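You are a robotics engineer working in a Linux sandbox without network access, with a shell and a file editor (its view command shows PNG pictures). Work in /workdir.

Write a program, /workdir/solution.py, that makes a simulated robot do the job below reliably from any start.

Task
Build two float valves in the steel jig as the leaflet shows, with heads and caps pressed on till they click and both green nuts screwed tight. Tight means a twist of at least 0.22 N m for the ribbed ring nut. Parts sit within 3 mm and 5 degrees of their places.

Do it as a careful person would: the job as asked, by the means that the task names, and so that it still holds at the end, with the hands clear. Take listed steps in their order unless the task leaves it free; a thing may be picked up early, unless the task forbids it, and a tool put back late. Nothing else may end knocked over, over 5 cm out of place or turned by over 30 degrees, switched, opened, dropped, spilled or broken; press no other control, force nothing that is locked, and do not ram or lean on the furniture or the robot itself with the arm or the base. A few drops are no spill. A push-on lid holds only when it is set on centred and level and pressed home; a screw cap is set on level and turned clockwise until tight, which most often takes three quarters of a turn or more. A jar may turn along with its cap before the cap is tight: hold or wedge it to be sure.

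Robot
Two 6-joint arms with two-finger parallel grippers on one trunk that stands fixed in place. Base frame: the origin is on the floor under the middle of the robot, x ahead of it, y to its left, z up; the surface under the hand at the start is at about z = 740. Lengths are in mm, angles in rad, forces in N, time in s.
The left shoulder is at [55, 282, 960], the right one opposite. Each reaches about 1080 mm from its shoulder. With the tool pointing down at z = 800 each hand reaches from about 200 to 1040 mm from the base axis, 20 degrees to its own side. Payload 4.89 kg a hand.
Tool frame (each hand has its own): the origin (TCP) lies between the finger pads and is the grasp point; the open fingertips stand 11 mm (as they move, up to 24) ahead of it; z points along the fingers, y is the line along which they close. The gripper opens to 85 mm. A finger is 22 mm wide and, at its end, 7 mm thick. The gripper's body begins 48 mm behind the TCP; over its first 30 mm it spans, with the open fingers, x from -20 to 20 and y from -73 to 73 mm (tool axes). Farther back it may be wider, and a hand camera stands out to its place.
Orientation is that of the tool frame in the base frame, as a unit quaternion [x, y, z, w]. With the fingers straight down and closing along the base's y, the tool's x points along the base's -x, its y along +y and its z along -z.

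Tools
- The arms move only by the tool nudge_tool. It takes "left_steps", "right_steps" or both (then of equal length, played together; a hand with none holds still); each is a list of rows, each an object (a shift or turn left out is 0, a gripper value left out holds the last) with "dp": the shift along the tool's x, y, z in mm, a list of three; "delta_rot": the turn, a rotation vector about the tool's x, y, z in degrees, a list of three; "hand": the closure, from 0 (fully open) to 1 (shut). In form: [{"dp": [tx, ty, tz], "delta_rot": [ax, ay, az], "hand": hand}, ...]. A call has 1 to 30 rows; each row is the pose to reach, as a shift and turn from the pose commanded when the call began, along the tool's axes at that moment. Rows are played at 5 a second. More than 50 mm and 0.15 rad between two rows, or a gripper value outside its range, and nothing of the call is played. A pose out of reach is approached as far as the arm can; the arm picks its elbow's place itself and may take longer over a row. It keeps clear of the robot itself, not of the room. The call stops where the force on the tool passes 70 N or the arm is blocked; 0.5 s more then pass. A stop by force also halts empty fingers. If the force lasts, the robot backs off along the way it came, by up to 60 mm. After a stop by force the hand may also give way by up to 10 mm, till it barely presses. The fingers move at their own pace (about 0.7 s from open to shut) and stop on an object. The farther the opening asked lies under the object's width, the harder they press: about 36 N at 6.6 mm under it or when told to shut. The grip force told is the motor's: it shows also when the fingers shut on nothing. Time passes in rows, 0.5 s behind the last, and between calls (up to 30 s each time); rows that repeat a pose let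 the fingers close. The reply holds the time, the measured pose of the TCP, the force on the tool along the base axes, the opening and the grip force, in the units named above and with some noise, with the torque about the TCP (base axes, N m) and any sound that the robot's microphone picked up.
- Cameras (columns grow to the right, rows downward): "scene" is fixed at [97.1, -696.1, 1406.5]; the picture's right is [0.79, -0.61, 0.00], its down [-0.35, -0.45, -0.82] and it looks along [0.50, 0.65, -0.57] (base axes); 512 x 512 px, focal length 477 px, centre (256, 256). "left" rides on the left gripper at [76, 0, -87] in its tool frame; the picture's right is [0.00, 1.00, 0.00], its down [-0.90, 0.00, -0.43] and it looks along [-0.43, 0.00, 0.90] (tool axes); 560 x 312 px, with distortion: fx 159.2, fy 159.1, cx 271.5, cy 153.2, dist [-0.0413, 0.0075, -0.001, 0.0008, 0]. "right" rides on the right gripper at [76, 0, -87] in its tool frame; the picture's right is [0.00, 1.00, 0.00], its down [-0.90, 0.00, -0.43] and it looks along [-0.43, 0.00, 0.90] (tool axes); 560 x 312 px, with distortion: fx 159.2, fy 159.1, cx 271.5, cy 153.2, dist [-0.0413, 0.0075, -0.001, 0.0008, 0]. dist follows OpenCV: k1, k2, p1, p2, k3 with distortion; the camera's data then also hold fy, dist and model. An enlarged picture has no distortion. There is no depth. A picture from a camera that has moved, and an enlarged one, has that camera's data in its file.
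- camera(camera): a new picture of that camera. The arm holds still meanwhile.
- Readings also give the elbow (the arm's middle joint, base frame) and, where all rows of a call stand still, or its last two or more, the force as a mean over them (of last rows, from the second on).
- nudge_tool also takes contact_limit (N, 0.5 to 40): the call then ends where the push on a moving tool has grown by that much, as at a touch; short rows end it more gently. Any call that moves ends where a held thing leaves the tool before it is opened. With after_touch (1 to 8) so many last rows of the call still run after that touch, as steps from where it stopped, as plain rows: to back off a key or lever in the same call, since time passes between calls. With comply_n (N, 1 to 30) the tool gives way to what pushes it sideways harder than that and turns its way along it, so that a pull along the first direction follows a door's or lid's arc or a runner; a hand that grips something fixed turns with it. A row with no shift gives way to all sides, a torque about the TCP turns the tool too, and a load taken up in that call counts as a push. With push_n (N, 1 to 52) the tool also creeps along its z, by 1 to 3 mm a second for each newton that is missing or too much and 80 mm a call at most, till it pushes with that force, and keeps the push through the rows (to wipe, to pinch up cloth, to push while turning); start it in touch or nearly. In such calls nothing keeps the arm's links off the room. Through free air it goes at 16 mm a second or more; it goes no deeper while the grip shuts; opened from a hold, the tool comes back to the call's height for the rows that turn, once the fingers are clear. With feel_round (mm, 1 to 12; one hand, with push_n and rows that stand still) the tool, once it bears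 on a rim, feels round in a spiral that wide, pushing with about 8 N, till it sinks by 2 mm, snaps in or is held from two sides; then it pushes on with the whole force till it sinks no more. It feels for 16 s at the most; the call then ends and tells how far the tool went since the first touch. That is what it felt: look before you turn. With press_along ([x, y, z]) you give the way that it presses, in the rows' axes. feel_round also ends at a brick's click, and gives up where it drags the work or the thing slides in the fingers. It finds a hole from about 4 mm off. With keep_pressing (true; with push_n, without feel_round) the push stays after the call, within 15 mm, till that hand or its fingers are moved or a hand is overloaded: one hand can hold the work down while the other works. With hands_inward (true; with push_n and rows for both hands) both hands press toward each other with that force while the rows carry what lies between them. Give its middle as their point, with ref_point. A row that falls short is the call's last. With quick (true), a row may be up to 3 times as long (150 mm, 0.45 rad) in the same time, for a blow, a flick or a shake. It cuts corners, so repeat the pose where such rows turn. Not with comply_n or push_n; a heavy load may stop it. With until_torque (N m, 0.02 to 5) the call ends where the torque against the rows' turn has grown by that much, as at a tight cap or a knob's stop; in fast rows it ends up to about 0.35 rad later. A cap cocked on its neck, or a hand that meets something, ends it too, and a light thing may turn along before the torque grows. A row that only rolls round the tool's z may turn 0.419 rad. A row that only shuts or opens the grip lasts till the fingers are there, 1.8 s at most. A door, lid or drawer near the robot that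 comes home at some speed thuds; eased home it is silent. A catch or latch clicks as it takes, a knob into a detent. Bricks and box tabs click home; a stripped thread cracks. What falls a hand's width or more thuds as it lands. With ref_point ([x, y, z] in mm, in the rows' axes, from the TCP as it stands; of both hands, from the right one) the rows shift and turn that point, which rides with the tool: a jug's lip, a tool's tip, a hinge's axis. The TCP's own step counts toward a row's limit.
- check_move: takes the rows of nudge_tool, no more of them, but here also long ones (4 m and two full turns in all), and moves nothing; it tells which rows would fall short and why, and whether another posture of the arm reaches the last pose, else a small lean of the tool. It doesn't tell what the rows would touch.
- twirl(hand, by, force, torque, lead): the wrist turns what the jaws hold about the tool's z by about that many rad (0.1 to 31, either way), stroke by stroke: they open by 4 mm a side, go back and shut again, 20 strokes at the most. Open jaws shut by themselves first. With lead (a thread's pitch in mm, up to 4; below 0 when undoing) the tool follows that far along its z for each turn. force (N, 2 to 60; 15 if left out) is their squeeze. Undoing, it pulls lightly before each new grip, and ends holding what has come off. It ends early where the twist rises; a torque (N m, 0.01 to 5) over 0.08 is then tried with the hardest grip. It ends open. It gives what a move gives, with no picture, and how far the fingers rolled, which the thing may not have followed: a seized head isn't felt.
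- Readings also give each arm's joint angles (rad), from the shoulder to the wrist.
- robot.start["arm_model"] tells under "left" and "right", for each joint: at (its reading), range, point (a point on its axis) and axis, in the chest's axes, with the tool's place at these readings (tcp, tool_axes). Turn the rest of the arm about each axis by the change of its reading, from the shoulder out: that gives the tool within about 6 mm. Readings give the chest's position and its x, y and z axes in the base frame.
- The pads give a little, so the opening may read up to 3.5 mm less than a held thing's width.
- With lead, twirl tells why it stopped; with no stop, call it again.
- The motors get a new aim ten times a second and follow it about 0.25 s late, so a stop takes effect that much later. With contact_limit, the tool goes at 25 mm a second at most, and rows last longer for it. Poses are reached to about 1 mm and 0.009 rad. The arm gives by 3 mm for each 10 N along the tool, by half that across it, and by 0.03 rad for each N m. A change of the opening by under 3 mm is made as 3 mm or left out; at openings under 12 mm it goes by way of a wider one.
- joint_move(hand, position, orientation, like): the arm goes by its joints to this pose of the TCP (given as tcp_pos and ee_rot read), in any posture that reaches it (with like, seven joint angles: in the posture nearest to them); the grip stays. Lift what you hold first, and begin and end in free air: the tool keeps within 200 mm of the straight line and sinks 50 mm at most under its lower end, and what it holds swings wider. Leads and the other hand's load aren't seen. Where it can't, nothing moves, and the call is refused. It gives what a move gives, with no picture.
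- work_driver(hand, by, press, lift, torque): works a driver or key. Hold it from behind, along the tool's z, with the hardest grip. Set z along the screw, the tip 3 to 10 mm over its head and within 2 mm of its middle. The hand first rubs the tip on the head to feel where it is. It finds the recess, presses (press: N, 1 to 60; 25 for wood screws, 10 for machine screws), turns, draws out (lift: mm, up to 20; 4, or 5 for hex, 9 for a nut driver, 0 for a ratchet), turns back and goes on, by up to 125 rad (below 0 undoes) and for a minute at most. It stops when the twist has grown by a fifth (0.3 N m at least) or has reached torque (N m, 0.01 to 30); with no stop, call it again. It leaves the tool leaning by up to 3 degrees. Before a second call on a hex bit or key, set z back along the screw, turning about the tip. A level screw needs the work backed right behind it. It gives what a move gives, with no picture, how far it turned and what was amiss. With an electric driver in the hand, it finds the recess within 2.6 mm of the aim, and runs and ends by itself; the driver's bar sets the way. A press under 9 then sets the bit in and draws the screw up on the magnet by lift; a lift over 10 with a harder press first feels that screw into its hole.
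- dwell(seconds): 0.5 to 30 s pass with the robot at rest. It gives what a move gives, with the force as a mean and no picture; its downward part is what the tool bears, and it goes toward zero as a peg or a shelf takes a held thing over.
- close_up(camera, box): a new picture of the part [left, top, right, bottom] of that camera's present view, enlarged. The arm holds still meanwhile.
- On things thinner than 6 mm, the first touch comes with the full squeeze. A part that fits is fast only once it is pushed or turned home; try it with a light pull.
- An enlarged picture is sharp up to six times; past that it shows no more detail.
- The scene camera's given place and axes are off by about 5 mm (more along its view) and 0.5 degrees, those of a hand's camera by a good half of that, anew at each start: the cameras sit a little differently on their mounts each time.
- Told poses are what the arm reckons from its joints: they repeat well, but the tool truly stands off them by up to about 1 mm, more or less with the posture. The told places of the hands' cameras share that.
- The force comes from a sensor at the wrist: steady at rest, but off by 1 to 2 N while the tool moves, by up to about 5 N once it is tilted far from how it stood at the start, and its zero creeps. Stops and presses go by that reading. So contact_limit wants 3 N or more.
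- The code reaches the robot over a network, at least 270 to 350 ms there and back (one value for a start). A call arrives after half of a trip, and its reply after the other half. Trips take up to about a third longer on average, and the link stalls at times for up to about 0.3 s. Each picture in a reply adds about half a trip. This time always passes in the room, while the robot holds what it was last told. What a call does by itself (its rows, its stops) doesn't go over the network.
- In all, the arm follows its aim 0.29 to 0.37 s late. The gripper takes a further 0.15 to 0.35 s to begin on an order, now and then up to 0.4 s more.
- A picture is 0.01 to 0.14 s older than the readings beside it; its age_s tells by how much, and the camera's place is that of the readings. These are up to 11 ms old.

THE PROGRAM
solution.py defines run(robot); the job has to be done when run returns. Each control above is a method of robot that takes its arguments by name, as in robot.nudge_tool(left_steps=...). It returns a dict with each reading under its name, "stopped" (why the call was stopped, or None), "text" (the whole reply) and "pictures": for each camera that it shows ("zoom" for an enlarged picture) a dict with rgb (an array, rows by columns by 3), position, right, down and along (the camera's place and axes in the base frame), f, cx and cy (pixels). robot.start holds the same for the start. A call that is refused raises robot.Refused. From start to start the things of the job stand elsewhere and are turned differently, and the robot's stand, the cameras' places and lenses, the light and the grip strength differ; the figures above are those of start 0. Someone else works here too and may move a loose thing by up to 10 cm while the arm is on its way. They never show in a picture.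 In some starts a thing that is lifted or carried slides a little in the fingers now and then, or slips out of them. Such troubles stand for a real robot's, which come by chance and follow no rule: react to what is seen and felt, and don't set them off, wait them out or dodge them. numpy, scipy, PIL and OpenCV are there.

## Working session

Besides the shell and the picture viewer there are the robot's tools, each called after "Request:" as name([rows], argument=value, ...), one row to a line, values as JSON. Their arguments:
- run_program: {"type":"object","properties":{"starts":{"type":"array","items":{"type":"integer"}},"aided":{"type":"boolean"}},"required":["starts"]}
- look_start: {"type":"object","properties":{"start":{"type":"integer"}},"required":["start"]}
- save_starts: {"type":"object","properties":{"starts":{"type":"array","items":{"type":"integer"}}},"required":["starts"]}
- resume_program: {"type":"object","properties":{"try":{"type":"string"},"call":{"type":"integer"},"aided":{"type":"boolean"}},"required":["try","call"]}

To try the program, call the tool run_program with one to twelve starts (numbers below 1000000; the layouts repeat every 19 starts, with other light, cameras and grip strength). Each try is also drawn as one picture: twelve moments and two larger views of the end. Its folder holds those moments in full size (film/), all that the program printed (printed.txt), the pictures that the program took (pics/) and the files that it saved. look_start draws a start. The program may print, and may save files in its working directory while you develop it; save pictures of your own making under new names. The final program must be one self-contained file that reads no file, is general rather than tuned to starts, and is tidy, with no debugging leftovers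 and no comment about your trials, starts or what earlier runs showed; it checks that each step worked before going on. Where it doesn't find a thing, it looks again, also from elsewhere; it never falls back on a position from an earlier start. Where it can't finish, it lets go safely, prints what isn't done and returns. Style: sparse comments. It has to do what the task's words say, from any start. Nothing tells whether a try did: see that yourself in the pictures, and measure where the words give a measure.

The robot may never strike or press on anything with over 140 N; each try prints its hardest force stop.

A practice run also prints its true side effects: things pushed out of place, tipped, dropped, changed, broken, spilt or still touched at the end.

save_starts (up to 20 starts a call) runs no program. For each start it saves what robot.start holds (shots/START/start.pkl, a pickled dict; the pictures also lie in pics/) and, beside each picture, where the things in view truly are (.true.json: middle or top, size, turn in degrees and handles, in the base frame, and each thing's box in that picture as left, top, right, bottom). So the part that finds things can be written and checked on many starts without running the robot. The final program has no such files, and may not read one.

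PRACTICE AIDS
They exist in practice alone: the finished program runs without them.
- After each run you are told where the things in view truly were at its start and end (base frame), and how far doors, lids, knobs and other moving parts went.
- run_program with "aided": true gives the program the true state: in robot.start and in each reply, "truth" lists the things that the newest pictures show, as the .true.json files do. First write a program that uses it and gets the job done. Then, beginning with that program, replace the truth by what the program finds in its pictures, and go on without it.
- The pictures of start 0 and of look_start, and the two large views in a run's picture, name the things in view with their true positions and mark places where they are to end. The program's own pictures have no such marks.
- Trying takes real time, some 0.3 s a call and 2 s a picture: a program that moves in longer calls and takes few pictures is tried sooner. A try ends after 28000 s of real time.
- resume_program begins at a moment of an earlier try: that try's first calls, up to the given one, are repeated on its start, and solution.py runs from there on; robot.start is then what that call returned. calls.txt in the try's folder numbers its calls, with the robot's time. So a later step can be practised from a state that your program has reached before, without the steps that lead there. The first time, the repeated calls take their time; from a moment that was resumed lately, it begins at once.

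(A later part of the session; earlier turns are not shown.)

View /tmp/a.png

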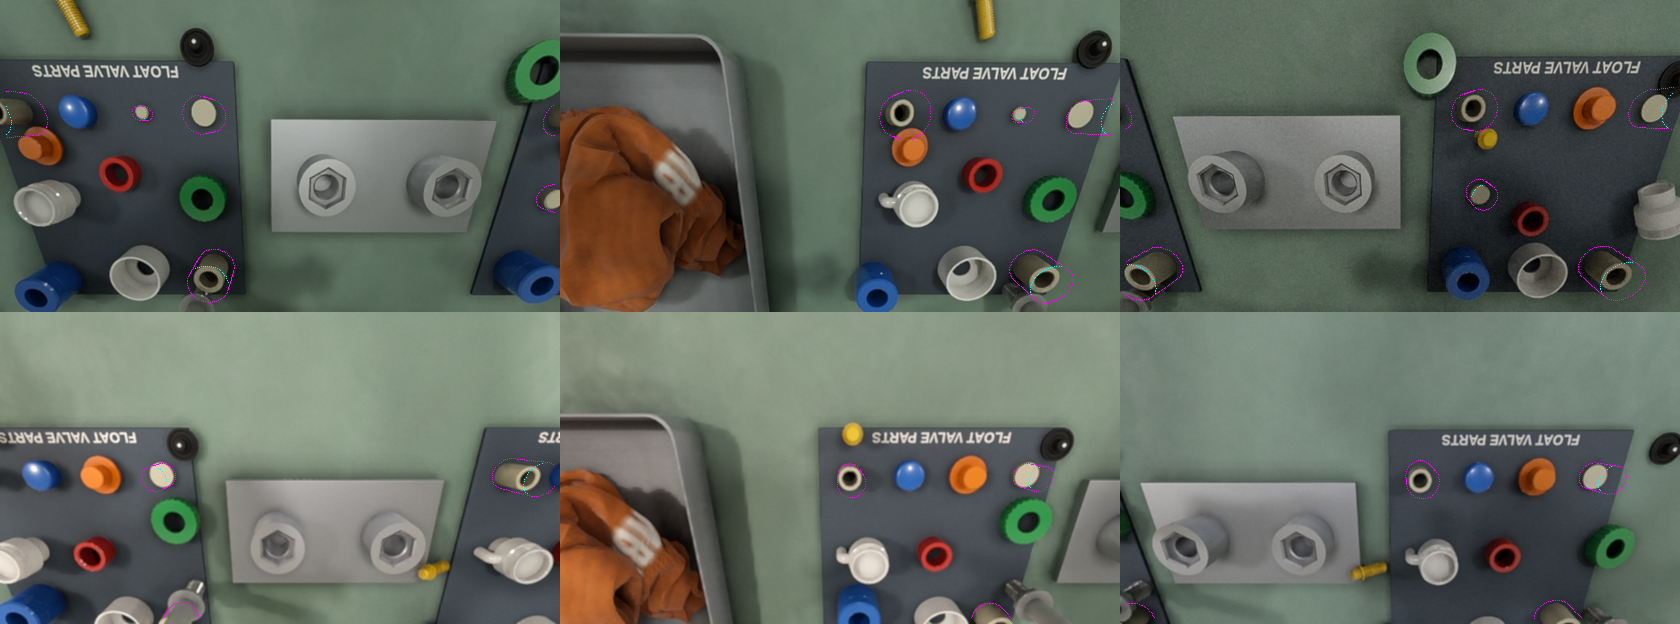

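```bash
cd /workdir && ls . src dev runs | head -120 && wc -l src/*.py dev/*.py
```

```text
.:
dev
pics
runs
shots
solution.py
src
start0
tr.py

dev:
base0.py
cache_0.pkl
cache_1.pkl
cache_10.pkl
cache_11.pkl
cache_12.pkl
cache_13.pkl
cache_14.pkl
cache_15.pkl
cache_16.pkl
cache_17.pkl
cache_18.pkl
cache_2.pkl
cache_3.pkl
cache_4.pkl
cache_5.pkl
cache_6.pkl
cache_7.pkl
cache_8.pkl
cache_9.pkl
devlog.py
findall.sh
found_0.pkl
found_1.pkl
found_10.pkl
found_11.pkl
found_12.pkl
found_13.pkl
found_14.pkl
found_15.pkl
found_16.pkl
found_17.pkl
found_18.pkl
found_2.pkl
found_3.pkl
found_4.pkl
found_5.pkl
found_6.pkl
found_7.pkl
found_8.pkl
found_9.pkl
kin.py
lib.py
mlog.py
mont.py
mounts.pkl
p_geo.py
p_mech.py
p_survey.py
p_t.py
t_find.py
t_findall.py

runs:
002_start7
004_start14
005_start14
006_start14
007_start14
008_start14
009_start14
010_start14
011_start0
011_start1
011_start2
011_start3
012_start10
012_start11
012_start4
012_start5
012_start6
012_start7
012_start8
012_start9
013_start12
013_start13
013_start14
013_start15
013_start16
013_start17
013_start18
014_start0
015_start0
016_start0
017_start0
018_start0
019_start0
020_start0
021_start19
021_start33
022_start20
022_start21
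022_start22
022_start23
022_start24
022_start25
022_start26
022_start27
022_start28
023_start29
023_start30
023_start31
023_start32
023_start34
023_start35
023_start36
023_start37

  119 src/10_base.py
  217 src/15_shapes.py
   87 src/20_view.py
  168 src/25_fit.py
  274 src/30_find.py
  177 src/40_hand.py
   54 dev/base0.py
   11 dev/devlog.py
   25 dev/kin.py
  106 dev/lib.py
   11 dev/mlog.py
   14 dev/mont.py
   50 dev/p_geo.py
   86 dev/p_mech.py
   25 dev/p_survey.py
   16 dev/p_t.py
   21 dev/t_find.py
   15 dev/t_findall.py
 1476 total
```

```bash
cd /workdir && cat src/10_base.py src/15_shapes.py src/20_view.py
```

```text
"""Builds two float valves in the steel jig, as the leaflet shows."""
from collections import namedtuple
from functools import cached_property, lru_cache

import cv2
import numpy as np
from scipy.spatial import cKDTree
from scipy.spatial.transform import Rotation

X, Y, Z = np.eye(3)
DOWN = np.diag([-1.0, 1.0, -1.0])
TABLE, MAT, PLATE_TOP, JIG_TOP = 740.0, 746.0, 750.0, 800.0
norm = np.linalg.norm

# Hue and its tolerance, then where saturation and brightness fade in and out.
COLOURS = {
    "red": (-1, 7, (0.22, 0.38, 2, 3), (0.1, 0.2, 8, 9)),
    "orange": (22, 8, (0.24, 0.38, 2, 3), (0.2, 0.35, 8, 9)),
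    "yellow": (46, 8, (0.4, 0.55, 2, 3), (0.2, 0.35, 8, 9)),
    "green": (135, 20, (0.28, 0.42, 2, 3), (0.1, 0.2, 8, 9)),
    "blue": (218, 14, (0.38, 0.55, 2, 3), (0.1, 0.2, 8, 9)),
    "beige": (45, 18, (0.08, 0.13, 0.42, 0.55), (0.2, 0.35, 8, 9)),
    "pale": (0, 180, (-2, -1, 0.08, 0.135), (0.3, 0.45, 8, 9)),
    "black": (0, 180, (-2, -1, 0.13, 0.24), (-2, -1, 0.25, 0.38)),
}


class Trouble(Exception):
    """A step went wrong and may be tried again."""


class Slipped(Trouble):
    """The part left the fingers."""


def unit(v):
    v = np.asarray(v, float)
    return v / np.maximum(norm(v, axis=-1, keepdims=True), 1e-9)


def dot(a, b):
    return np.einsum("...i,...i", a, b)


def turn(axis, degrees):
    return cv2.Rodrigues(unit(axis) * np.radians(degrees))[0]


def spin(vector):
    return cv2.Rodrigues(np.asarray(vector, float))[0]


def rotvec(R):
    return Rotation.from_matrix(R).as_rotvec()


def angle(a, b):
    return np.degrees(np.arctan2(norm(np.cross(a, b)), np.dot(a, b)))


def swing(a, b):
    """The smallest rotation that takes direction a to b."""
    axis = np.cross(a, b)
    if norm(axis) < 1e-6:
        axis = np.cross(a, X if abs(a[0]) < 0.9 else Y)
    return turn(axis, angle(a, b))


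def down(yaw):
    """The tool pointing down; at yaw 0 its camera is on the robot's side."""
    return turn(Z, yaw) @ DOWN


def heading(v):
    return np.degrees(np.arctan2(v[1], v[0]))


def wrap(degrees, period=360):
    return (degrees + period / 2) % period - period / 2


def ramp(x, low, high):
    return np.clip((x - low) / (high - low), 0, 1)


class Pose:
    def __init__(self, p, R=np.eye(3)):
        self.p, self.R = np.array(p, float), np.array(R, float)

    def __matmul__(self, other):
        if isinstance(other, Pose):
            return Pose(self.p + self.R @ other.p, self.R @ other.R)
        return np.asarray(other, float) @ self.R.T + self.p

    def back(self, by):
        return Pose(self.p - by * self.axis, self.R)

    def inv(self):
        return Pose(-self.R.T @ self.p, self.R.T)

    def shifted(self, by):
        return Pose(self.p + by, self.R)

    def turned(self, R, about):
        return Pose(about + R @ (self.p - about), R @ self.R)

    @property
    def axis(self):
        return self.R[:, 2]


MOUNT = Pose([76, 0, -87], turn(Y, -25.44) @ turn(Z, 90))


def tip_ahead(opening):
    """How far the fingertips stand ahead of the TCP."""
    return 11 + 0.93 * (np.sqrt(57.1 ** 2 - (opening / 2 - 5) ** 2) - 43)




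def circle(count):
    around = (np.arange(count) + 0.5) * 2 * np.pi / count
    return np.c_[np.cos(around), np.sin(around), np.zeros(count)]


def line(a, b, step):
    count = max(1, int(norm(np.subtract(b, a)) / step + 0.5))
    return a + np.outer((np.arange(count) + 0.5) / count, np.subtract(b, a))


def edge_rows(points, tangents, outward, play):
    """Rows of: place, direction, the way out of the body (zero on a crease), likely error."""
    rows = np.zeros((len(points), 10))
    rows[:, :3], rows[:, 3:6], rows[:, 6:9], rows[:, 9] = points, tangents, outward, play
    return rows


class Turned:
    """A body of revolution, from the corners (radius, height, chamfer) of its section."""
    CELL = 0.2

    def __init__(self, name, colour, corners, lines=(), vague=(0, 0)):
        self.name, self.colour, self.lines, self.vague = name, colour, lines, vague
        plain, section = np.array([corner[:2] for corner in corners], float), []
        for i, corner in enumerate(corners):
            ways = (plain[i - 1], plain[(i + 1) % len(plain)]) if corner[2:] else (plain[i],)
            section += [plain[i] + unit(way - plain[i]) * sum(corner[2:]) for way in ways]
        self.section = np.array(section)
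        self.sides = np.roll(self.section, -1, 0) - self.section
        self.radius, self.height = self.section.max(0)
        self.middle = Z * self.height / 2
        self.size = np.hypot(self.radius, self.height / 2)

    @cached_property
    def field(self):
        r, z = np.meshgrid(np.arange(0, self.radius + 12, self.CELL), np.arange(-12, self.height + 12, self.CELL))
        at, gap, inside = np.dstack([r, z]), np.inf, False
        for a, side in zip(self.section, self.sides):
            if a[0] or side[0]:
                along = np.clip(dot(at - a, side) / dot(side, side), 0, 1)
                gap = np.minimum(gap, norm(at - a - along[..., None] * side, axis=-1))
                if side[1]:
                    crosses = (z > a[1]) != (z > a[1] + side[1])
                    inside ^= crosses & (r < a[0] + side[0] * (z - a[1]) / side[1])
        return np.where(inside, -gap, gap).astype(np.float32)

    def distance(self, points):
        column = np.hypot(points[..., 0], points[..., 1]) / self.CELL
        row = (points[..., 2] + 12) / self.CELL
        i, j = np.clip(row, 0, len(self.field) - 1), np.minimum(column, self.field.shape[1] - 1)
        beyond = np.hypot(row - i, column - j) * self.CELL
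        return self.field[(i + 0.5).astype(int), (j + 0.5).astype(int)] + beyond

    @cached_property
    def cloud(self):
        rings = [point for a, side in zip(self.section, self.sides) for point in [a, *line(a, a + side, 3)]]
        return np.vstack([circle(int(2 * r) + 1) * r + Z * z for r, z in rings])

    def edges(self, eye):
        normals = unit(self.sides[:, ::-1] * [1, -1])
        lengths = norm(self.sides, axis=1)
        rows = []
        for i, (r, z) in enumerate(self.section):
            if r > 0 and not self.vague[0] < z < self.vague[1]:
                out = circle(int(np.clip(3 * r, 16, 64)))
                points = out * r + Z * z
                before, after = (out * n[0] + Z * n[1] for n in (normals[i - 1], normals[i]))
                a, b = dot(before, unit(eye - points)), dot(after, unit(eye - points))
                convex = dot(self.sides[i - 1], normals[i]) > 0
                rim = (a * b < 0) & convex
                play = 0.45 if min(lengths[i - 1], lengths[i]) < 2.5 else 0.25
                found = edge_rows(points, np.cross(Z, out), (before + after) * rim[:, None], np.where(rim, 0.12, play))
                rows.append(found[rim | (np.minimum(a, b) > 0.22)])
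            n = normals[i]
            cosine = (n[0] * r + n[1] * (z - eye[2])) / (n[0] * np.hypot(*eye[:2]) + 1e-9)
            if lengths[i] > 2.5 and n[0] > 0.1 and abs(cosine) < 1:
                steps = line(self.section[i], self.section[i] + self.sides[i], 2.5)
                for sign in (1, -1):
                    out = turn(Z, heading(eye) + sign * np.degrees(np.arccos(cosine))) @ X
                    rows.append(edge_rows(steps[:, :1] * out + steps[:, 1:] * Z, n[0] * Z - n[1] * out,
                                          n[0] * out + n[1] * Z, 0.12))
        rows += [edge_rows(line(a, b, 2), unit(b - a), 0, 0.15) for a, b in self.lines]
        return np.vstack(rows)


class Head(Turned):
    """The valve's head: a turned body with a bent spout on its x side."""
    BORE = 5.5
    PATH = np.array([[20, 0, 29], [25.5, 0, 28.6], [28.3, 0, 26.3], [29, 0, 23], [29, 0, 5.8]])

    def __init__(self, *section, **details):
        super().__init__(*section, **details)
        self.size += 8

    def distance(self, points):
        gap = np.inf
        for a, b in zip(self.PATH, self.PATH[1:]):
            along = np.clip(dot(points - a, b - a) / dot(b - a, b - a), 0, 1)
            gap = np.minimum(gap, norm(points - a - along[..., None] * (b - a), axis=-1))
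        spout = np.maximum(gap - self.BORE, self.PATH[-1, 2] - points[..., 2])
        return np.minimum(super().distance(points), spout)

    @cached_property
    def cloud(self):
        rings = [centre + circle(12) @ swing(Z, unit(b - a)).T * self.BORE
                 for a, b in zip(self.PATH, self.PATH[1:]) for centre in [*line(a, b, 3), b]]
        return np.vstack([super().cloud, *rings])

    def edges(self, eye):
        rows = [super().edges(eye)]
        for a, b in zip(self.PATH, self.PATH[1:]):
            centres = line(a, b, 1.5)
            across = unit(np.cross(b - a, eye - centres))
            rows += [edge_rows(centres + out * self.BORE, unit(b - a), out, 0.15) for out in (across, -across)]
        out = circle(20)
        end = self.PATH[-1] + out * self.BORE
        rim = dot(out, eye - end) * dot(-Z, eye - end) < 0
        return np.vstack(rows + [edge_rows(end, np.cross(Z, out), out - Z, 0.15)[rim]])


class Blocks:
    """A body made of boxes, each given by two corners."""

    def __init__(self, boxes):
        boxes = np.sort(np.array(boxes, float), axis=1)
        self.centres, self.halves = boxes.mean(1), (boxes[:, 1] - boxes[:, 0]) / 2
        low, high = boxes[:, 0].min(0), boxes[:, 1].max(0)
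        self.middle, self.size = (low + high) / 2, norm(high - low) / 2

    def distance(self, points):
        gap = np.inf
        for centre, half in zip(self.centres, self.halves):
            x, y, z = (np.abs(points[..., k] - centre[k]) - half[k] for k in range(3))
            outside = np.sqrt(np.maximum(x, 0) ** 2 + np.maximum(y, 0) ** 2 + np.maximum(z, 0) ** 2)
            gap = np.minimum(gap, outside + np.minimum(np.maximum(np.maximum(x, y), z), 0))
        return gap

    @cached_property
    def cloud(self):
        points = []
        for centre, half in zip(self.centres, self.halves):
            grid = np.stack(np.meshgrid(*(np.linspace(-1, 1, int(h / 3) + 2) for h in half)), -1).reshape(-1, 3)
            points.append(centre + half * grid[np.abs(grid).max(1) == 1])
        return np.vstack(points)


class Sheet(Blocks):
    """A board that stretches along x from the middle of its lower edge."""

    def __init__(self, colour, length, width, thickness):
        super().__init__([[(0, -width / 2, -thickness), (length, width / 2, 0)]])
        self.colour = colour
        self.corners = np.array([[0, -0.5, 0], [0, 0.5, 0], [1, 0.5, 0], [1, -0.5, 0]]) * [length, width, 0]

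    def edges(self, eye):
        return np.vstack([edge_rows(line(a, b, 5), unit(b - a), np.cross(Z, unit(b - a)), 0.3)
                          for a, b in zip(self.corners, np.roll(self.corners, -1, 0))])


class Group:
    """Shapes that are fixed to each other, each at its pose."""

    def __init__(self, colour, *members):
        self.colour, self.members = colour, members
        self.cloud = np.vstack([pose @ shape.cloud for shape, pose in members])
        self.middle = (self.cloud.min(0) + self.cloud.max(0)) / 2
        self.size = norm(self.cloud - self.middle, axis=1).max()

    def distance(self, points):
        return np.min([shape.distance(pose.inv() @ points) for shape, pose in self.members], axis=0)

    def edges(self, eye):
        rows = []
        for shape, pose in self.members:
            own = shape.edges(pose.inv() @ eye)
            rows.append(edge_rows(pose @ own[:, :3], own[:, 3:6] @ pose.R.T, own[:, 6:9] @ pose.R.T, own[:, 9]))
        return np.vstack(rows)


@lru_cache(maxsize=None)
def gripper(opening, whole=True):
    """The fingers at an opening in whole mm; with `whole`, also the palm, camera and wrist."""
    h, t = opening / 2, tip_ahead(opening)
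    finger = [[(-11, h, t - 37.5), (11, h + 7, t)], [(-8, h + 7, t - 45), (8, h + 14.5, t - 6)],
              [(-14, h + 7, t - 56), (14, h + 24, t - 36)], [(-14, h + 7, t - 70), (14, h + 33, t - 45)]]
    body = []
    if whole:
        finger += [[(-19.5, h + 1, t - 62), (19.5, h + 16, t - 40)], [(-20, 0, -100), (20, min(h + 42, 73), -48)]]
        body = [[(-38, -38, -170), (38, 38, -88)], [(30, -14, -120), (101, 14, -82)]]
    return Blocks(finger + [np.array(box) * [1, -1, 1] for box in finger] + body)


def polygon(radius, z, count):
    corners = circle(count) @ turn(Z, 180 / count).T * radius + Z * z
    return list(zip(corners, np.roll(corners, 1, 0)))


TUBE = Turned("tube", "pale", [(8, 0), (10.4, 0, 1), (10.4, 36), (16.2, 36), (16.2, 46), (20, 46), (20, 49, 0.6),
                               (11, 49), (11, 170), (8, 170)], vague=(30, 45))
COLLAR = Turned("collar", "red", [(11.75, 0, 1), (16.9, 0, 1), (16.9, 24, 1), (11.75, 24, 1)])
GUARD = Turned("guard", "pale", [(11.75, 0, 1), (28.5, 0, 1.8), (28.5, 36), (26.3, 36), (26.3, 3.5), (11.75, 3.5)])
FLOAT = Turned("float", "blue", [(12.25, 0, 1), (24.3, 0, 2), (24.3, 50, 2), (12.25, 50)])
FILTER = Turned("filter", "yellow", [(0, 0), (6.6, 0, 2), (6.6, 32), (9, 32), (9, 34), (6.2, 34), (6.2, 44, 0.7), (0, 44)])
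HEAD = Head("head", "pale", [(11.3, 0, 1.2), (14.9, 0), (14.9, 15.4), (21, 19.4), (21, 37.7), (20, 37.7), (20, 52, 0.8),
                              (16.7, 52, 0.8), (16.7, 43), (0, 43), (0, 31), (11.3, 31)], vague=(38, 44))
DIAPHRAGM = Turned("diaphragm", "black", [(0, 0), (15.9, 0), (15.9, 4), (6, 4), (6, 13.7), (0, 13.7)], polygon(1.85, 14, 8))
INSERT = Turned("insert", "orange", [(7, 0, 1), (16, 0, 1), (16, 5), (18.5, 5), (18.5, 8), (11, 8), (11, 27, 0.8),
                                     (0, 27), (0, 12), (7, 12)])
NUT = Turned("nut", "green", [(20.5, 0), (24.7, 0), (24.7, 16, 0.8), (12, 16), (12, 13), (20.5, 13)])
CAP = Turned("cap", "blue", [(11.2, 0, 1), (14.4, 0), (14.4, 16, 2), (0, 16), (0, 13), (11.2, 13)])
SOCKET = Turned("socket", "pale", [(0, 0), (27, 0), (27, 52), (0, 52)], polygon(20.25, 52.01, 6), vague=(-1, 1))
SOCKETS = Group("pale", (SOCKET, Pose([0, 60, -52])), (SOCKET, Pose([0, -60, -52])))
PLATE = Sheet("pale", 120, 230, 10)
LEAFLET = Sheet("pale", 297, 420, 4)
PARTS = TUBE, COLLAR, GUARD, FLOAT, FILTER, HEAD, DIAPHRAGM, INSERT, NUT, CAP


class View:
    """An enlarged picture of a hand's camera."""

    def __init__(self, picture, hand):
        self.hand, self.opening = hand, hand.opening
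        self.rgb = np.asarray(picture["rgb"])
        self.size = np.array(self.rgb.shape[1::-1])
        self.f, self.centre = picture["f"], np.array([picture["cx"], picture["cy"]]) - 0.5
        axes = np.array([picture["right"], picture["down"], picture["along"]]).T
        self.tool = Pose(picture["position"] + hand.shift, Rotation.from_matrix(axes).as_matrix()) @ MOUNT.inv()
        note_view(self, picture)
        self.shares = {}

    @property
    def camera(self):
        return self.tool @ self.hand.mount

    def project(self, points):
        local = self.camera.inv() @ points
        return self.f * local[..., :2] / np.maximum(local[..., 2:], 1) + self.centre

    def shows(self, points, margin=2):
        pixels = self.project(points)
        return ((pixels > margin) & (pixels < self.size - 1 - margin)).all(-1)

    def footprint(self, z):
        """Where the picture's corners lie on a level plane."""
        camera = self.camera
        rays = np.c_[(np.array([[0, 0], [0, 1], [1, 0], [1, 1]]) * self.size - self.centre) / self.f, np.ones(4)] @ camera.R.T
        return camera.p[:2] + rays[:, :2] * (camera.p[2] - z) / np.maximum(-rays[:, 2:], 0.01)

    def flatten(self, image, origin, step, size, **options):
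        """The picture laid onto a level grid that begins at `origin`."""
        back = self.camera.inv()
        lens = np.array([[self.f, 0, self.centre[0]], [0, self.f, self.centre[1]], [0, 0, 1]])
        H = lens @ np.c_[back.R[:, :2] * step, back @ origin]
        return cv2.warpPerspective(image, H, tuple(size), flags=cv2.INTER_LINEAR | cv2.WARP_INVERSE_MAP, **options)

    def covered(self, things):
        """1 at the pixels that show one of these convex things."""
        mask = np.zeros(self.size[::-1], np.float32)
        for thing in things:
            ahead = thing.cloud[(self.camera.inv() @ thing.cloud)[:, 2] > 20]
            if len(ahead):
                cv2.fillConvexPoly(mask, cv2.convexHull(self.project(ahead).round().astype(np.int32)), 1)
        return cv2.dilate(mask, np.ones((5, 5)))

    @cached_property
    def balanced(self):
        return cv2.GaussianBlur((self.rgb * self.hand.balance).astype(np.float32), (0, 0), 0.7)

    @cached_property
    def hsv(self):
        return cv2.split(cv2.cvtColor(cv2.GaussianBlur(self.balanced, (0, 0), 0.7), cv2.COLOR_RGB2HSV))

    @cached_property
    def tones(self):
        """Lightness and two colour axes, in which equal steps are about equally plain."""
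        r, g, b = cv2.split(np.log(self.balanced + 0.25))
        return cv2.merge([(r + g + b) / 3, 1.5 * (r - g), 1.2 * ((r + g) / 2 - b)])

    def share(self, colour):
        """How well each pixel fits a colour, from 0 to 1."""
        if colour not in self.shares:
            hue, saturation, value = self.hsv
            middle, width, saturations, values = COLOURS[colour]
            fits = ramp(np.abs(wrap(hue - middle)), width + 6, width)
            for x, (a, b, c, d) in ((saturation, saturations), (value, values)):
                fits = fits * ramp(x, a, b) * ramp(x, d, c)
            self.shares[colour] = fits.astype(np.float32)
        return self.shares[colour]

    def white_balance(self):
        """Gains that make the brightest greys neutral and the bench top's green 1."""
        pixels = cv2.GaussianBlur(self.rgb.astype(np.float32), (0, 0), 1.5).reshape(-1, 3)
        greys = pixels[np.ptp(pixels, axis=1) < 0.2 * pixels.max(1)]
        white = greys[greys.sum(1) > np.percentile(greys.sum(1), 95)].mean(0)
        r, g, b = (pixels / white).T
        return 1 / white / np.median(g[(g > 1.06 * r) & (g > 1.04 * b)])


def sample(image, pixels):
    flat = pixels.reshape(-1, pixels.shape[-2], 2).astype(np.float32)
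    found = cv2.remap(image, flat, None, cv2.INTER_LINEAR, borderMode=cv2.BORDER_REPLICATE)
    return found.reshape(pixels.shape[:-1] + image.shape[2:])
```

```bash
cd /workdir && cat src/25_fit.py src/40_hand.py
```

```text
class Thing:
    def __init__(self, shape, pose):
        self.shape, self.pose = shape, pose
        self.support = self.expected = 0

    @property
    def middle(self):
        return self.pose @ self.shape.middle

    @property
    def top(self):
        return self.pose @ (Z * self.shape.height)

    @property
    def cloud(self):
        return self.pose @ self.shape.cloud

    @property
    def tilt(self):
        return angle(self.pose.axis, Z)

    def distance(self, points):
        return self.shape.distance(self.pose.inv() @ points)

    def nearest(self, points, rays, begin, step):
        """How near to the body, or how deep into it, each ray from a point comes."""
        along = dot(self.middle - points, rays)
        half = np.sqrt(np.maximum(self.shape.size ** 2 + along ** 2 - norm(self.middle - points, axis=1) ** 2, 0))
        first = np.maximum(along - half, begin)
        meets = along + half > first
        gaps = np.full(len(points), np.inf)
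        if meets.any():
            back = self.pose.inv()
            steps = first[meets, None] + np.arange(0, (along + half - first)[meets].max(), step)
            local = (back @ points[meets])[:, None] + (rays[meets] @ back.R.T)[:, None] * steps[..., None]
            gaps[meets] = self.shape.distance(local.astype(np.float32)).min(1)
        return gaps


class Edges:
    """The edges of a thing that a view should show."""

    def __init__(self, thing, view, others):
        self.thing, self.view = thing, view
        eye = view.camera.p
        rows = thing.shape.edges(thing.pose.inv() @ eye)
        rows = rows[view.shows(thing.pose @ rows[:, :3], 5)]
        fingers = Thing(gripper(round(view.opening), False), view.tool)
        for body, depth, step in [(thing, -0.35, 1), (fingers, 0.8, 4)] + [(other, 0.3, 2) for other in others]:
            points = thing.pose @ rows[:, :3]
            rows = rows[body.nearest(points, unit(eye - points), 0.5, step) > depth]
        self.points, self.tangents, outward, self.play = rows[:, :3], rows[:, 3:6], rows[:, 6:9], rows[:, 9]
        points = thing.pose @ self.points
        across = unit(np.cross(points - eye, self.tangents @ thing.pose.R.T))
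        side = np.sign(dot(across, outward @ thing.pose.R.T))
        across *= np.where(side < 0, -1, 1)[:, None]
        beside = points + across
        self.outline = (side != 0) & (thing.nearest(beside, unit(beside - eye), -2 * thing.shape.size, 1.5) > 0)
        self.across = across @ thing.pose.R

    def __len__(self):
        return len(self.points)

    def contrast(self, shifts):
        """How plainly the edges show, for each shift of the thing."""
        view, pose = self.view, self.thing.pose
        points = pose @ self.points + shifts[:, None]
        inner, outer = (view.project(points + k * self.across @ pose.R.T) for k in (-0.9, 0.9))
        step = norm(sample(view.tones, inner) - sample(view.tones, outer), axis=-1)
        share = view.share(self.thing.shape.colour)
        drop = np.maximum(sample(share, inner) - sample(share, outer), 0)
        return (step / (step + 0.1) + drop * self.outline).sum(1)

    def match(self, reach):
        """Looks for each edge up to `reach` mm beside its place."""
        view, pose = self.view, self.thing.pose
        points = pose @ self.points
        pixels = view.project(points)
        along = unit(view.project(pose @ (self.points + 0.1 * self.tangents)) - pixels)
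        normals = along[:, ::-1] * [1, -1]
        scale = dot(view.project(pose @ (self.points + self.across)) - pixels, normals)
        self.normals, self.scale = normals * np.sign(scale)[:, None], np.maximum(np.abs(scale), 0.2)
        self.width = np.maximum(reach * self.scale, 1.8)
        offsets = np.arange(-np.ceil(self.width.max()) - 3, np.ceil(self.width.max()) + 4)
        lines = pixels[:, None] + self.normals[:, None] * offsets[:, None]
        tones = sum(sample(view.tones, lines + k * along[:, None]) for k in (-1.5, 0, 1.5)) / 3
        steps = norm(tones[:, 2:] - tones[:, :-2], axis=-1)
        before, step, after = steps[:, :-2], steps[:, 1:-1], steps[:, 2:]
        share = sample(view.share(self.thing.shape.colour), lines)
        inside = np.maximum(share[:, :-4], share[:, 1:-3])
        drop = np.clip(inside - share[:, 4:], 0, 1)
        fitting = np.where(self.outline[:, None], 0.15 + 0.25 * inside + 0.6 * drop, 1)
        offsets = offsets[2:-2] + np.clip((after - before) / (2 * np.maximum(2 * step - before - after, 1e-6)), -1, 1)
        plain = ramp(step, 0.012, 0.05) * (step >= before) * (step > after)
        merit = plain * fitting * step / (step + 0.08) * np.exp(-(offsets / self.width[:, None]) ** 2)
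        best = np.arange(len(points)), merit.argmax(1)
        self.goals = pixels + self.normals * offsets[best][:, None]
        self.trust = plain[best] * np.sqrt(fitting[best]) * (np.abs(offsets[best]) < 1.3 * self.width)

    def misses(self):
        return dot(self.goals - self.view.project(self.thing.pose @ self.points), self.normals)

    def equations(self):
        """Weighted misses, and how they change with the thing's pose and with the camera's."""
        camera, points = self.view.camera, self.thing.pose @ self.points
        local = camera.inv() @ points
        pull = np.c_[self.normals, -dot(self.normals, local[:, :2]) / local[:, 2]] * self.view.f / local[:, 2:]
        world = pull @ camera.R.T
        misses = self.misses()
        weights = self.trust / np.hypot(0.35, self.play * self.scale) / (1 + (2.2 * misses / self.width) ** 2)
        weights *= 0.4 / np.sqrt(1 + len(self) / 200)
        slopes = np.c_[world, np.cross(points - self.thing.middle, world), -pull, -np.cross(local, pull)]
        return slopes * weights[:, None], misses * weights

    def support(self):
        near = np.exp(-(self.misses() / np.hypot(1.1, 2 * self.play * self.scale)) ** 2) * self.trust
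        weights = np.where(self.outline, 1, 0.5)
        return near @ weights, weights.sum()


def slide(thing, views, shifts, others=()):
    """Moves a thing by that one of the shifts which suits the views best."""
    seen = [edges for edges in (Edges(thing, view, others) for view in views) if len(edges)]
    if seen:
        thing.pose = thing.pose.shifted(shifts[sum(edges.contrast(shifts) for edges in seen).argmax()])
    return thing


def grid(*spans):
    return np.stack(np.meshgrid(*spans), -1).reshape(-1, len(spans)).astype(float)


def level_shifts(reach):
    span = np.arange(-reach, reach + 0.1, 1.2)
    return grid(span, span, [0])


def fit(thing, views, others=(), reach=5, freedom=(10, 10, 10, 20, 20, 20), frame=np.eye(3), remount=None):
    """Moves a thing till its edges lie on those in the views. `freedom` tells in mm and degrees
    how far it may be off along the axes of `frame`; `remount` also adjusts that hand's camera."""
    firmness = 1 / np.r_[freedom[:3], np.radians(freedom[3:]), [3] * 3, np.radians([0.4] * 3)]
    axes = np.eye(12)
    axes[:3, :3] = axes[3:6, 3:6] = frame.T
    count = 12 if remount else 6
    prior = (firmness[:, None] * axes)[:count, :count]
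    moved, seen = np.zeros(count), []
    reaches = [reach] + [r for r in (9, 6, 4, 2.5, 1.5) if r <= reach] + [0.9, 0.9]
    for stage, reach in enumerate(reaches):
        if stage % 2 == 0:
            seen = [edges for edges in (Edges(thing, view, others) for view in views) if len(edges) > 8]
        if not seen:
            thing.support = 0
            return thing
        for edges in seen:
            edges.match(reach)
        for _ in range(3):
            slopes, misses = (np.concatenate(part) for part in zip(*(edges.equations() for edges in seen)))
            slopes = slopes[:, :count]
            step = np.linalg.solve(slopes.T @ slopes + prior.T @ prior, slopes.T @ misses - prior.T @ prior @ moved)
            moved += step
            thing.pose = thing.pose.turned(spin(step[3:6]), thing.middle).shifted(step[:3])
            if remount:
                remount.mount = remount.mount @ Pose(step[6:9], spin(step[9:]))
    found, thing.expected = np.sum([edges.support() for edges in seen], axis=0)
    thing.support = found / (thing.expected + 5)
    return thing
class Chain:
    """The arm's kinematics, from the model that the robot tells."""
    JOINTS = [0, 1, 3, 4, 5, 6]

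    def __init__(self, start, side):
        model = start["arm_model"][side]
        chest = Pose(start["chest position"], np.array(start["chest axes"]).T)
        self.at = np.array(model["at"])[self.JOINTS]
        self.range = np.array(model["range"])[self.JOINTS]
        self.points = chest @ np.array(model["point"])[self.JOINTS]
        self.axes = unit(np.array(model["axis"])[self.JOINTS] @ chest.R.T)
        self.tool = chest @ Pose(model["tcp"], np.array(model["tool_axes"]).T)

    def forward(self, q):
        link, points, axes = Pose([0, 0, 0]), [], []
        for point, axis, change in zip(self.points, self.axes, q - self.at):
            points.append(link @ point)
            axes.append(link.R @ axis)
            R = spin(axis * change)
            link = link @ Pose(point - R @ point, R)
        return link @ self.tool, np.array(points), np.array(axes)

    def solve(self, goal, q):
        for _ in range(25):
            tool, points, axes = self.forward(q)
            miss = np.r_[goal.p - tool.p, 200 * cv2.Rodrigues(goal.R @ tool.R.T)[0].ravel()]
            if norm(miss) < 1:
                return q
            J = np.vstack([np.cross(axes, tool.p - points).T, 200 * axes.T])
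            step = np.linalg.solve(J.T @ J + 50 * np.eye(6), J.T @ miss)
            q = q + step * min(1, 0.4 / np.abs(step).max())
        return None

    def allows(self, q):
        inside = (q > self.range[:, 0] + 0.06).all() and (q < self.range[:, 1] - 0.06).all()
        return inside and abs(np.sin(q[4])) > 0.15 and q[2] > 0.25

    def follow(self, start, goal, q):
        """Joint angles at the goal and the roll (degrees) that gets there within the limits."""
        roll = roll_between(start, goal)
        for pose in between(start, goal, roll, 120, 25)[:-1] + [goal]:
            q = self.solve(pose, q)
            if q is None or not self.allows(np.r_[q[:5], 0]):
                return None
        for extra in (0, 2 * np.pi, -2 * np.pi):
            end = q + np.r_[np.zeros(5), extra * np.sign(self.axes[5] @ self.tool.axis)]
            if self.allows(end):
                return end, roll + np.degrees(extra)
        return None


def roll_between(start, goal):
    return heading((swing(start.axis, goal.axis) @ start.R).T @ goal.R[:, 0])


def between(start, goal, roll, step, step_angle):
    lean = rotvec(swing(start.axis, goal.axis))
    total = np.hypot(np.degrees(norm(lean)), roll)
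    n = int(np.ceil(max(norm(goal.p - start.p) / step, total / step_angle, 1e-6)))
    return [Pose(start.p + (goal.p - start.p) * t, spin(lean * t) @ start.R @ turn(Z, roll * t))
            for t in np.arange(1, n + 1) / n]


class Hand:
    def __init__(self, robot, side):
        self.robot, self.side = robot, side
        self.sign = 1 if side == "left" else -1
        self.chain = Chain(robot.start, side)
        self.lens = robot.start["pictures"][side]
        self.mount, self.balance, self.bias = MOUNT, np.ones(3), np.zeros(3)
        self.holding = False
        self.read(robot.start)
        self.bias = self.lens["position"] - self.pose @ MOUNT.p
        self.aim = self.pose = self.pose.shifted(self.bias)

    def read(self, reply):
        def get(name):
            return np.array(reply[f"{self.side}_{name}"], float)
        self.reply = reply
        self.pose = Pose(get("tcp_pos") + self.bias, Rotation.from_quat(get("ee_rot")).as_matrix())
        self.q = get("joint angles")[Chain.JOINTS]
        self.opening, self.squeeze = float(get("opening")), float(get("gripper_force"))
        self.force, self.torque = get("wrist_force"), get("wrist_torque")
        return reply

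    def play(self, poses, opening=None, **options):
        rows = []
        for pose in poses:
            row = self.aim.inv() @ pose
            rows.append({"dp": row.p.tolist(), "delta_rot": np.degrees(rotvec(row.R)).tolist()})
            if opening is not None:
                rows[-1]["hand"] = float(np.clip(1 - opening / 85, 0, 1))
        reply = self.read(self.robot.nudge_tool(**{self.side + "_steps": rows}, **options))
        self.aim = poses[-1]
        off = self.aim.inv() @ self.pose
        if reply["stopped"] or "push_n" in options or norm(off.p) > 3 or norm(rotvec(off.R)) > 0.03:
            self.aim = self.pose
        return reply

    def route(self, goals, step=45):
        poses, at, q = [], self.aim, self.q
        for goal in goals:
            way = self.chain.follow(at, goal, q)
            if way is None:
                raise Trouble(f"the {self.side} arm can't reach {goal.p.round()}")
            q, roll = way
            rolls_only = norm(goal.p - at.p) < 1e-6 and angle(at.axis, goal.axis) < 1e-3
            poses += between(at, goal, roll, step, 20 if rolls_only else 8)
            at = goal
        return poses

    def reaches(self, *goals):
        at, q = self.aim, self.q
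        for goal in goals:
            way = self.chain.follow(at, goal, q)
            if way is None:
                return None
            at, q = goal, way[0]
        return q

    def move(self, *goals, opening=None, step=45, rest=0):
        poses = self.route(goals, step)
        poses += poses[-1:] * rest
        while poses:
            n = next((i for i, pose in enumerate(poses[:30]) if norm(rotvec(self.aim.R.T @ pose.R)) > 2.7), 30)
            part, poses = poses[:n], poses[n:]
            stopped = self.play(part, opening)["stopped"]
            self.check_hold()
            if stopped or norm(self.pose.p - part[-1].p) > 10:
                note(self.reply["text"], part[-1].p)
                raise Trouble(f"the {self.side} arm was stopped: {stopped}")

    def settle(self, goal):
        """Goes to a pose in free air, to within the joints' stiction."""
        for _ in range(4):
            self.move(goal, rest=2)
            off = goal.inv() @ self.pose
            if norm(off.p[:2]) < 0.45 and abs(off.p[2]) < 1 and norm(rotvec(off.R)) < 0.005:
                return
            self.aim = self.pose

    def feel(self, goal, limit, step=5, **options):
        """Goes slowly toward a pose; tells whether a touch ended the move."""
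        poses = self.route([goal], step)
        for i in range(0, len(poses), 30):
            stopped = self.play(poses[i:i + 30], contact_limit=limit, **options)["stopped"]
            self.check_hold()
            if stopped:
                return True
        return False

    def jaws(self, opening):
        self.holding = self.holding and opening < self.opening
        self.play([self.aim] * 2, opening)

    def check_hold(self):
        if self.holding and (self.squeeze < 5 or self.opening < self.holding - 4):
            self.holding = False
            raise Slipped(f"a part slipped from the {self.side} hand")

    def snap(self, box):
        picture = self.robot.close_up(camera=self.side, box=[int(v) for v in box])["pictures"]["zoom"]
        return View(picture, self)

    def look(self, point, size):
        """An enlarged picture that shows about `size` mm round a point."""
        lens = self.lens
        x, y, depth = (self.pose @ self.mount).inv() @ point
        depth = max(depth, 30)
        r2 = min((x * x + y * y) / depth ** 2, 3)
        f = lens["f"] * (1 + lens["dist"][0] * r2 + lens["dist"][1] * r2 ** 2) / depth
        half = np.clip(size / 2 * f * np.sqrt(1 + r2), 26, 150)
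        u = np.clip(lens["cx"] + f * x, half, 560 - half)
        v = np.clip(lens["cy"] + f * y, half, 312 - half)
        return self.snap([u - half, v - half, u + half, v + half])
```

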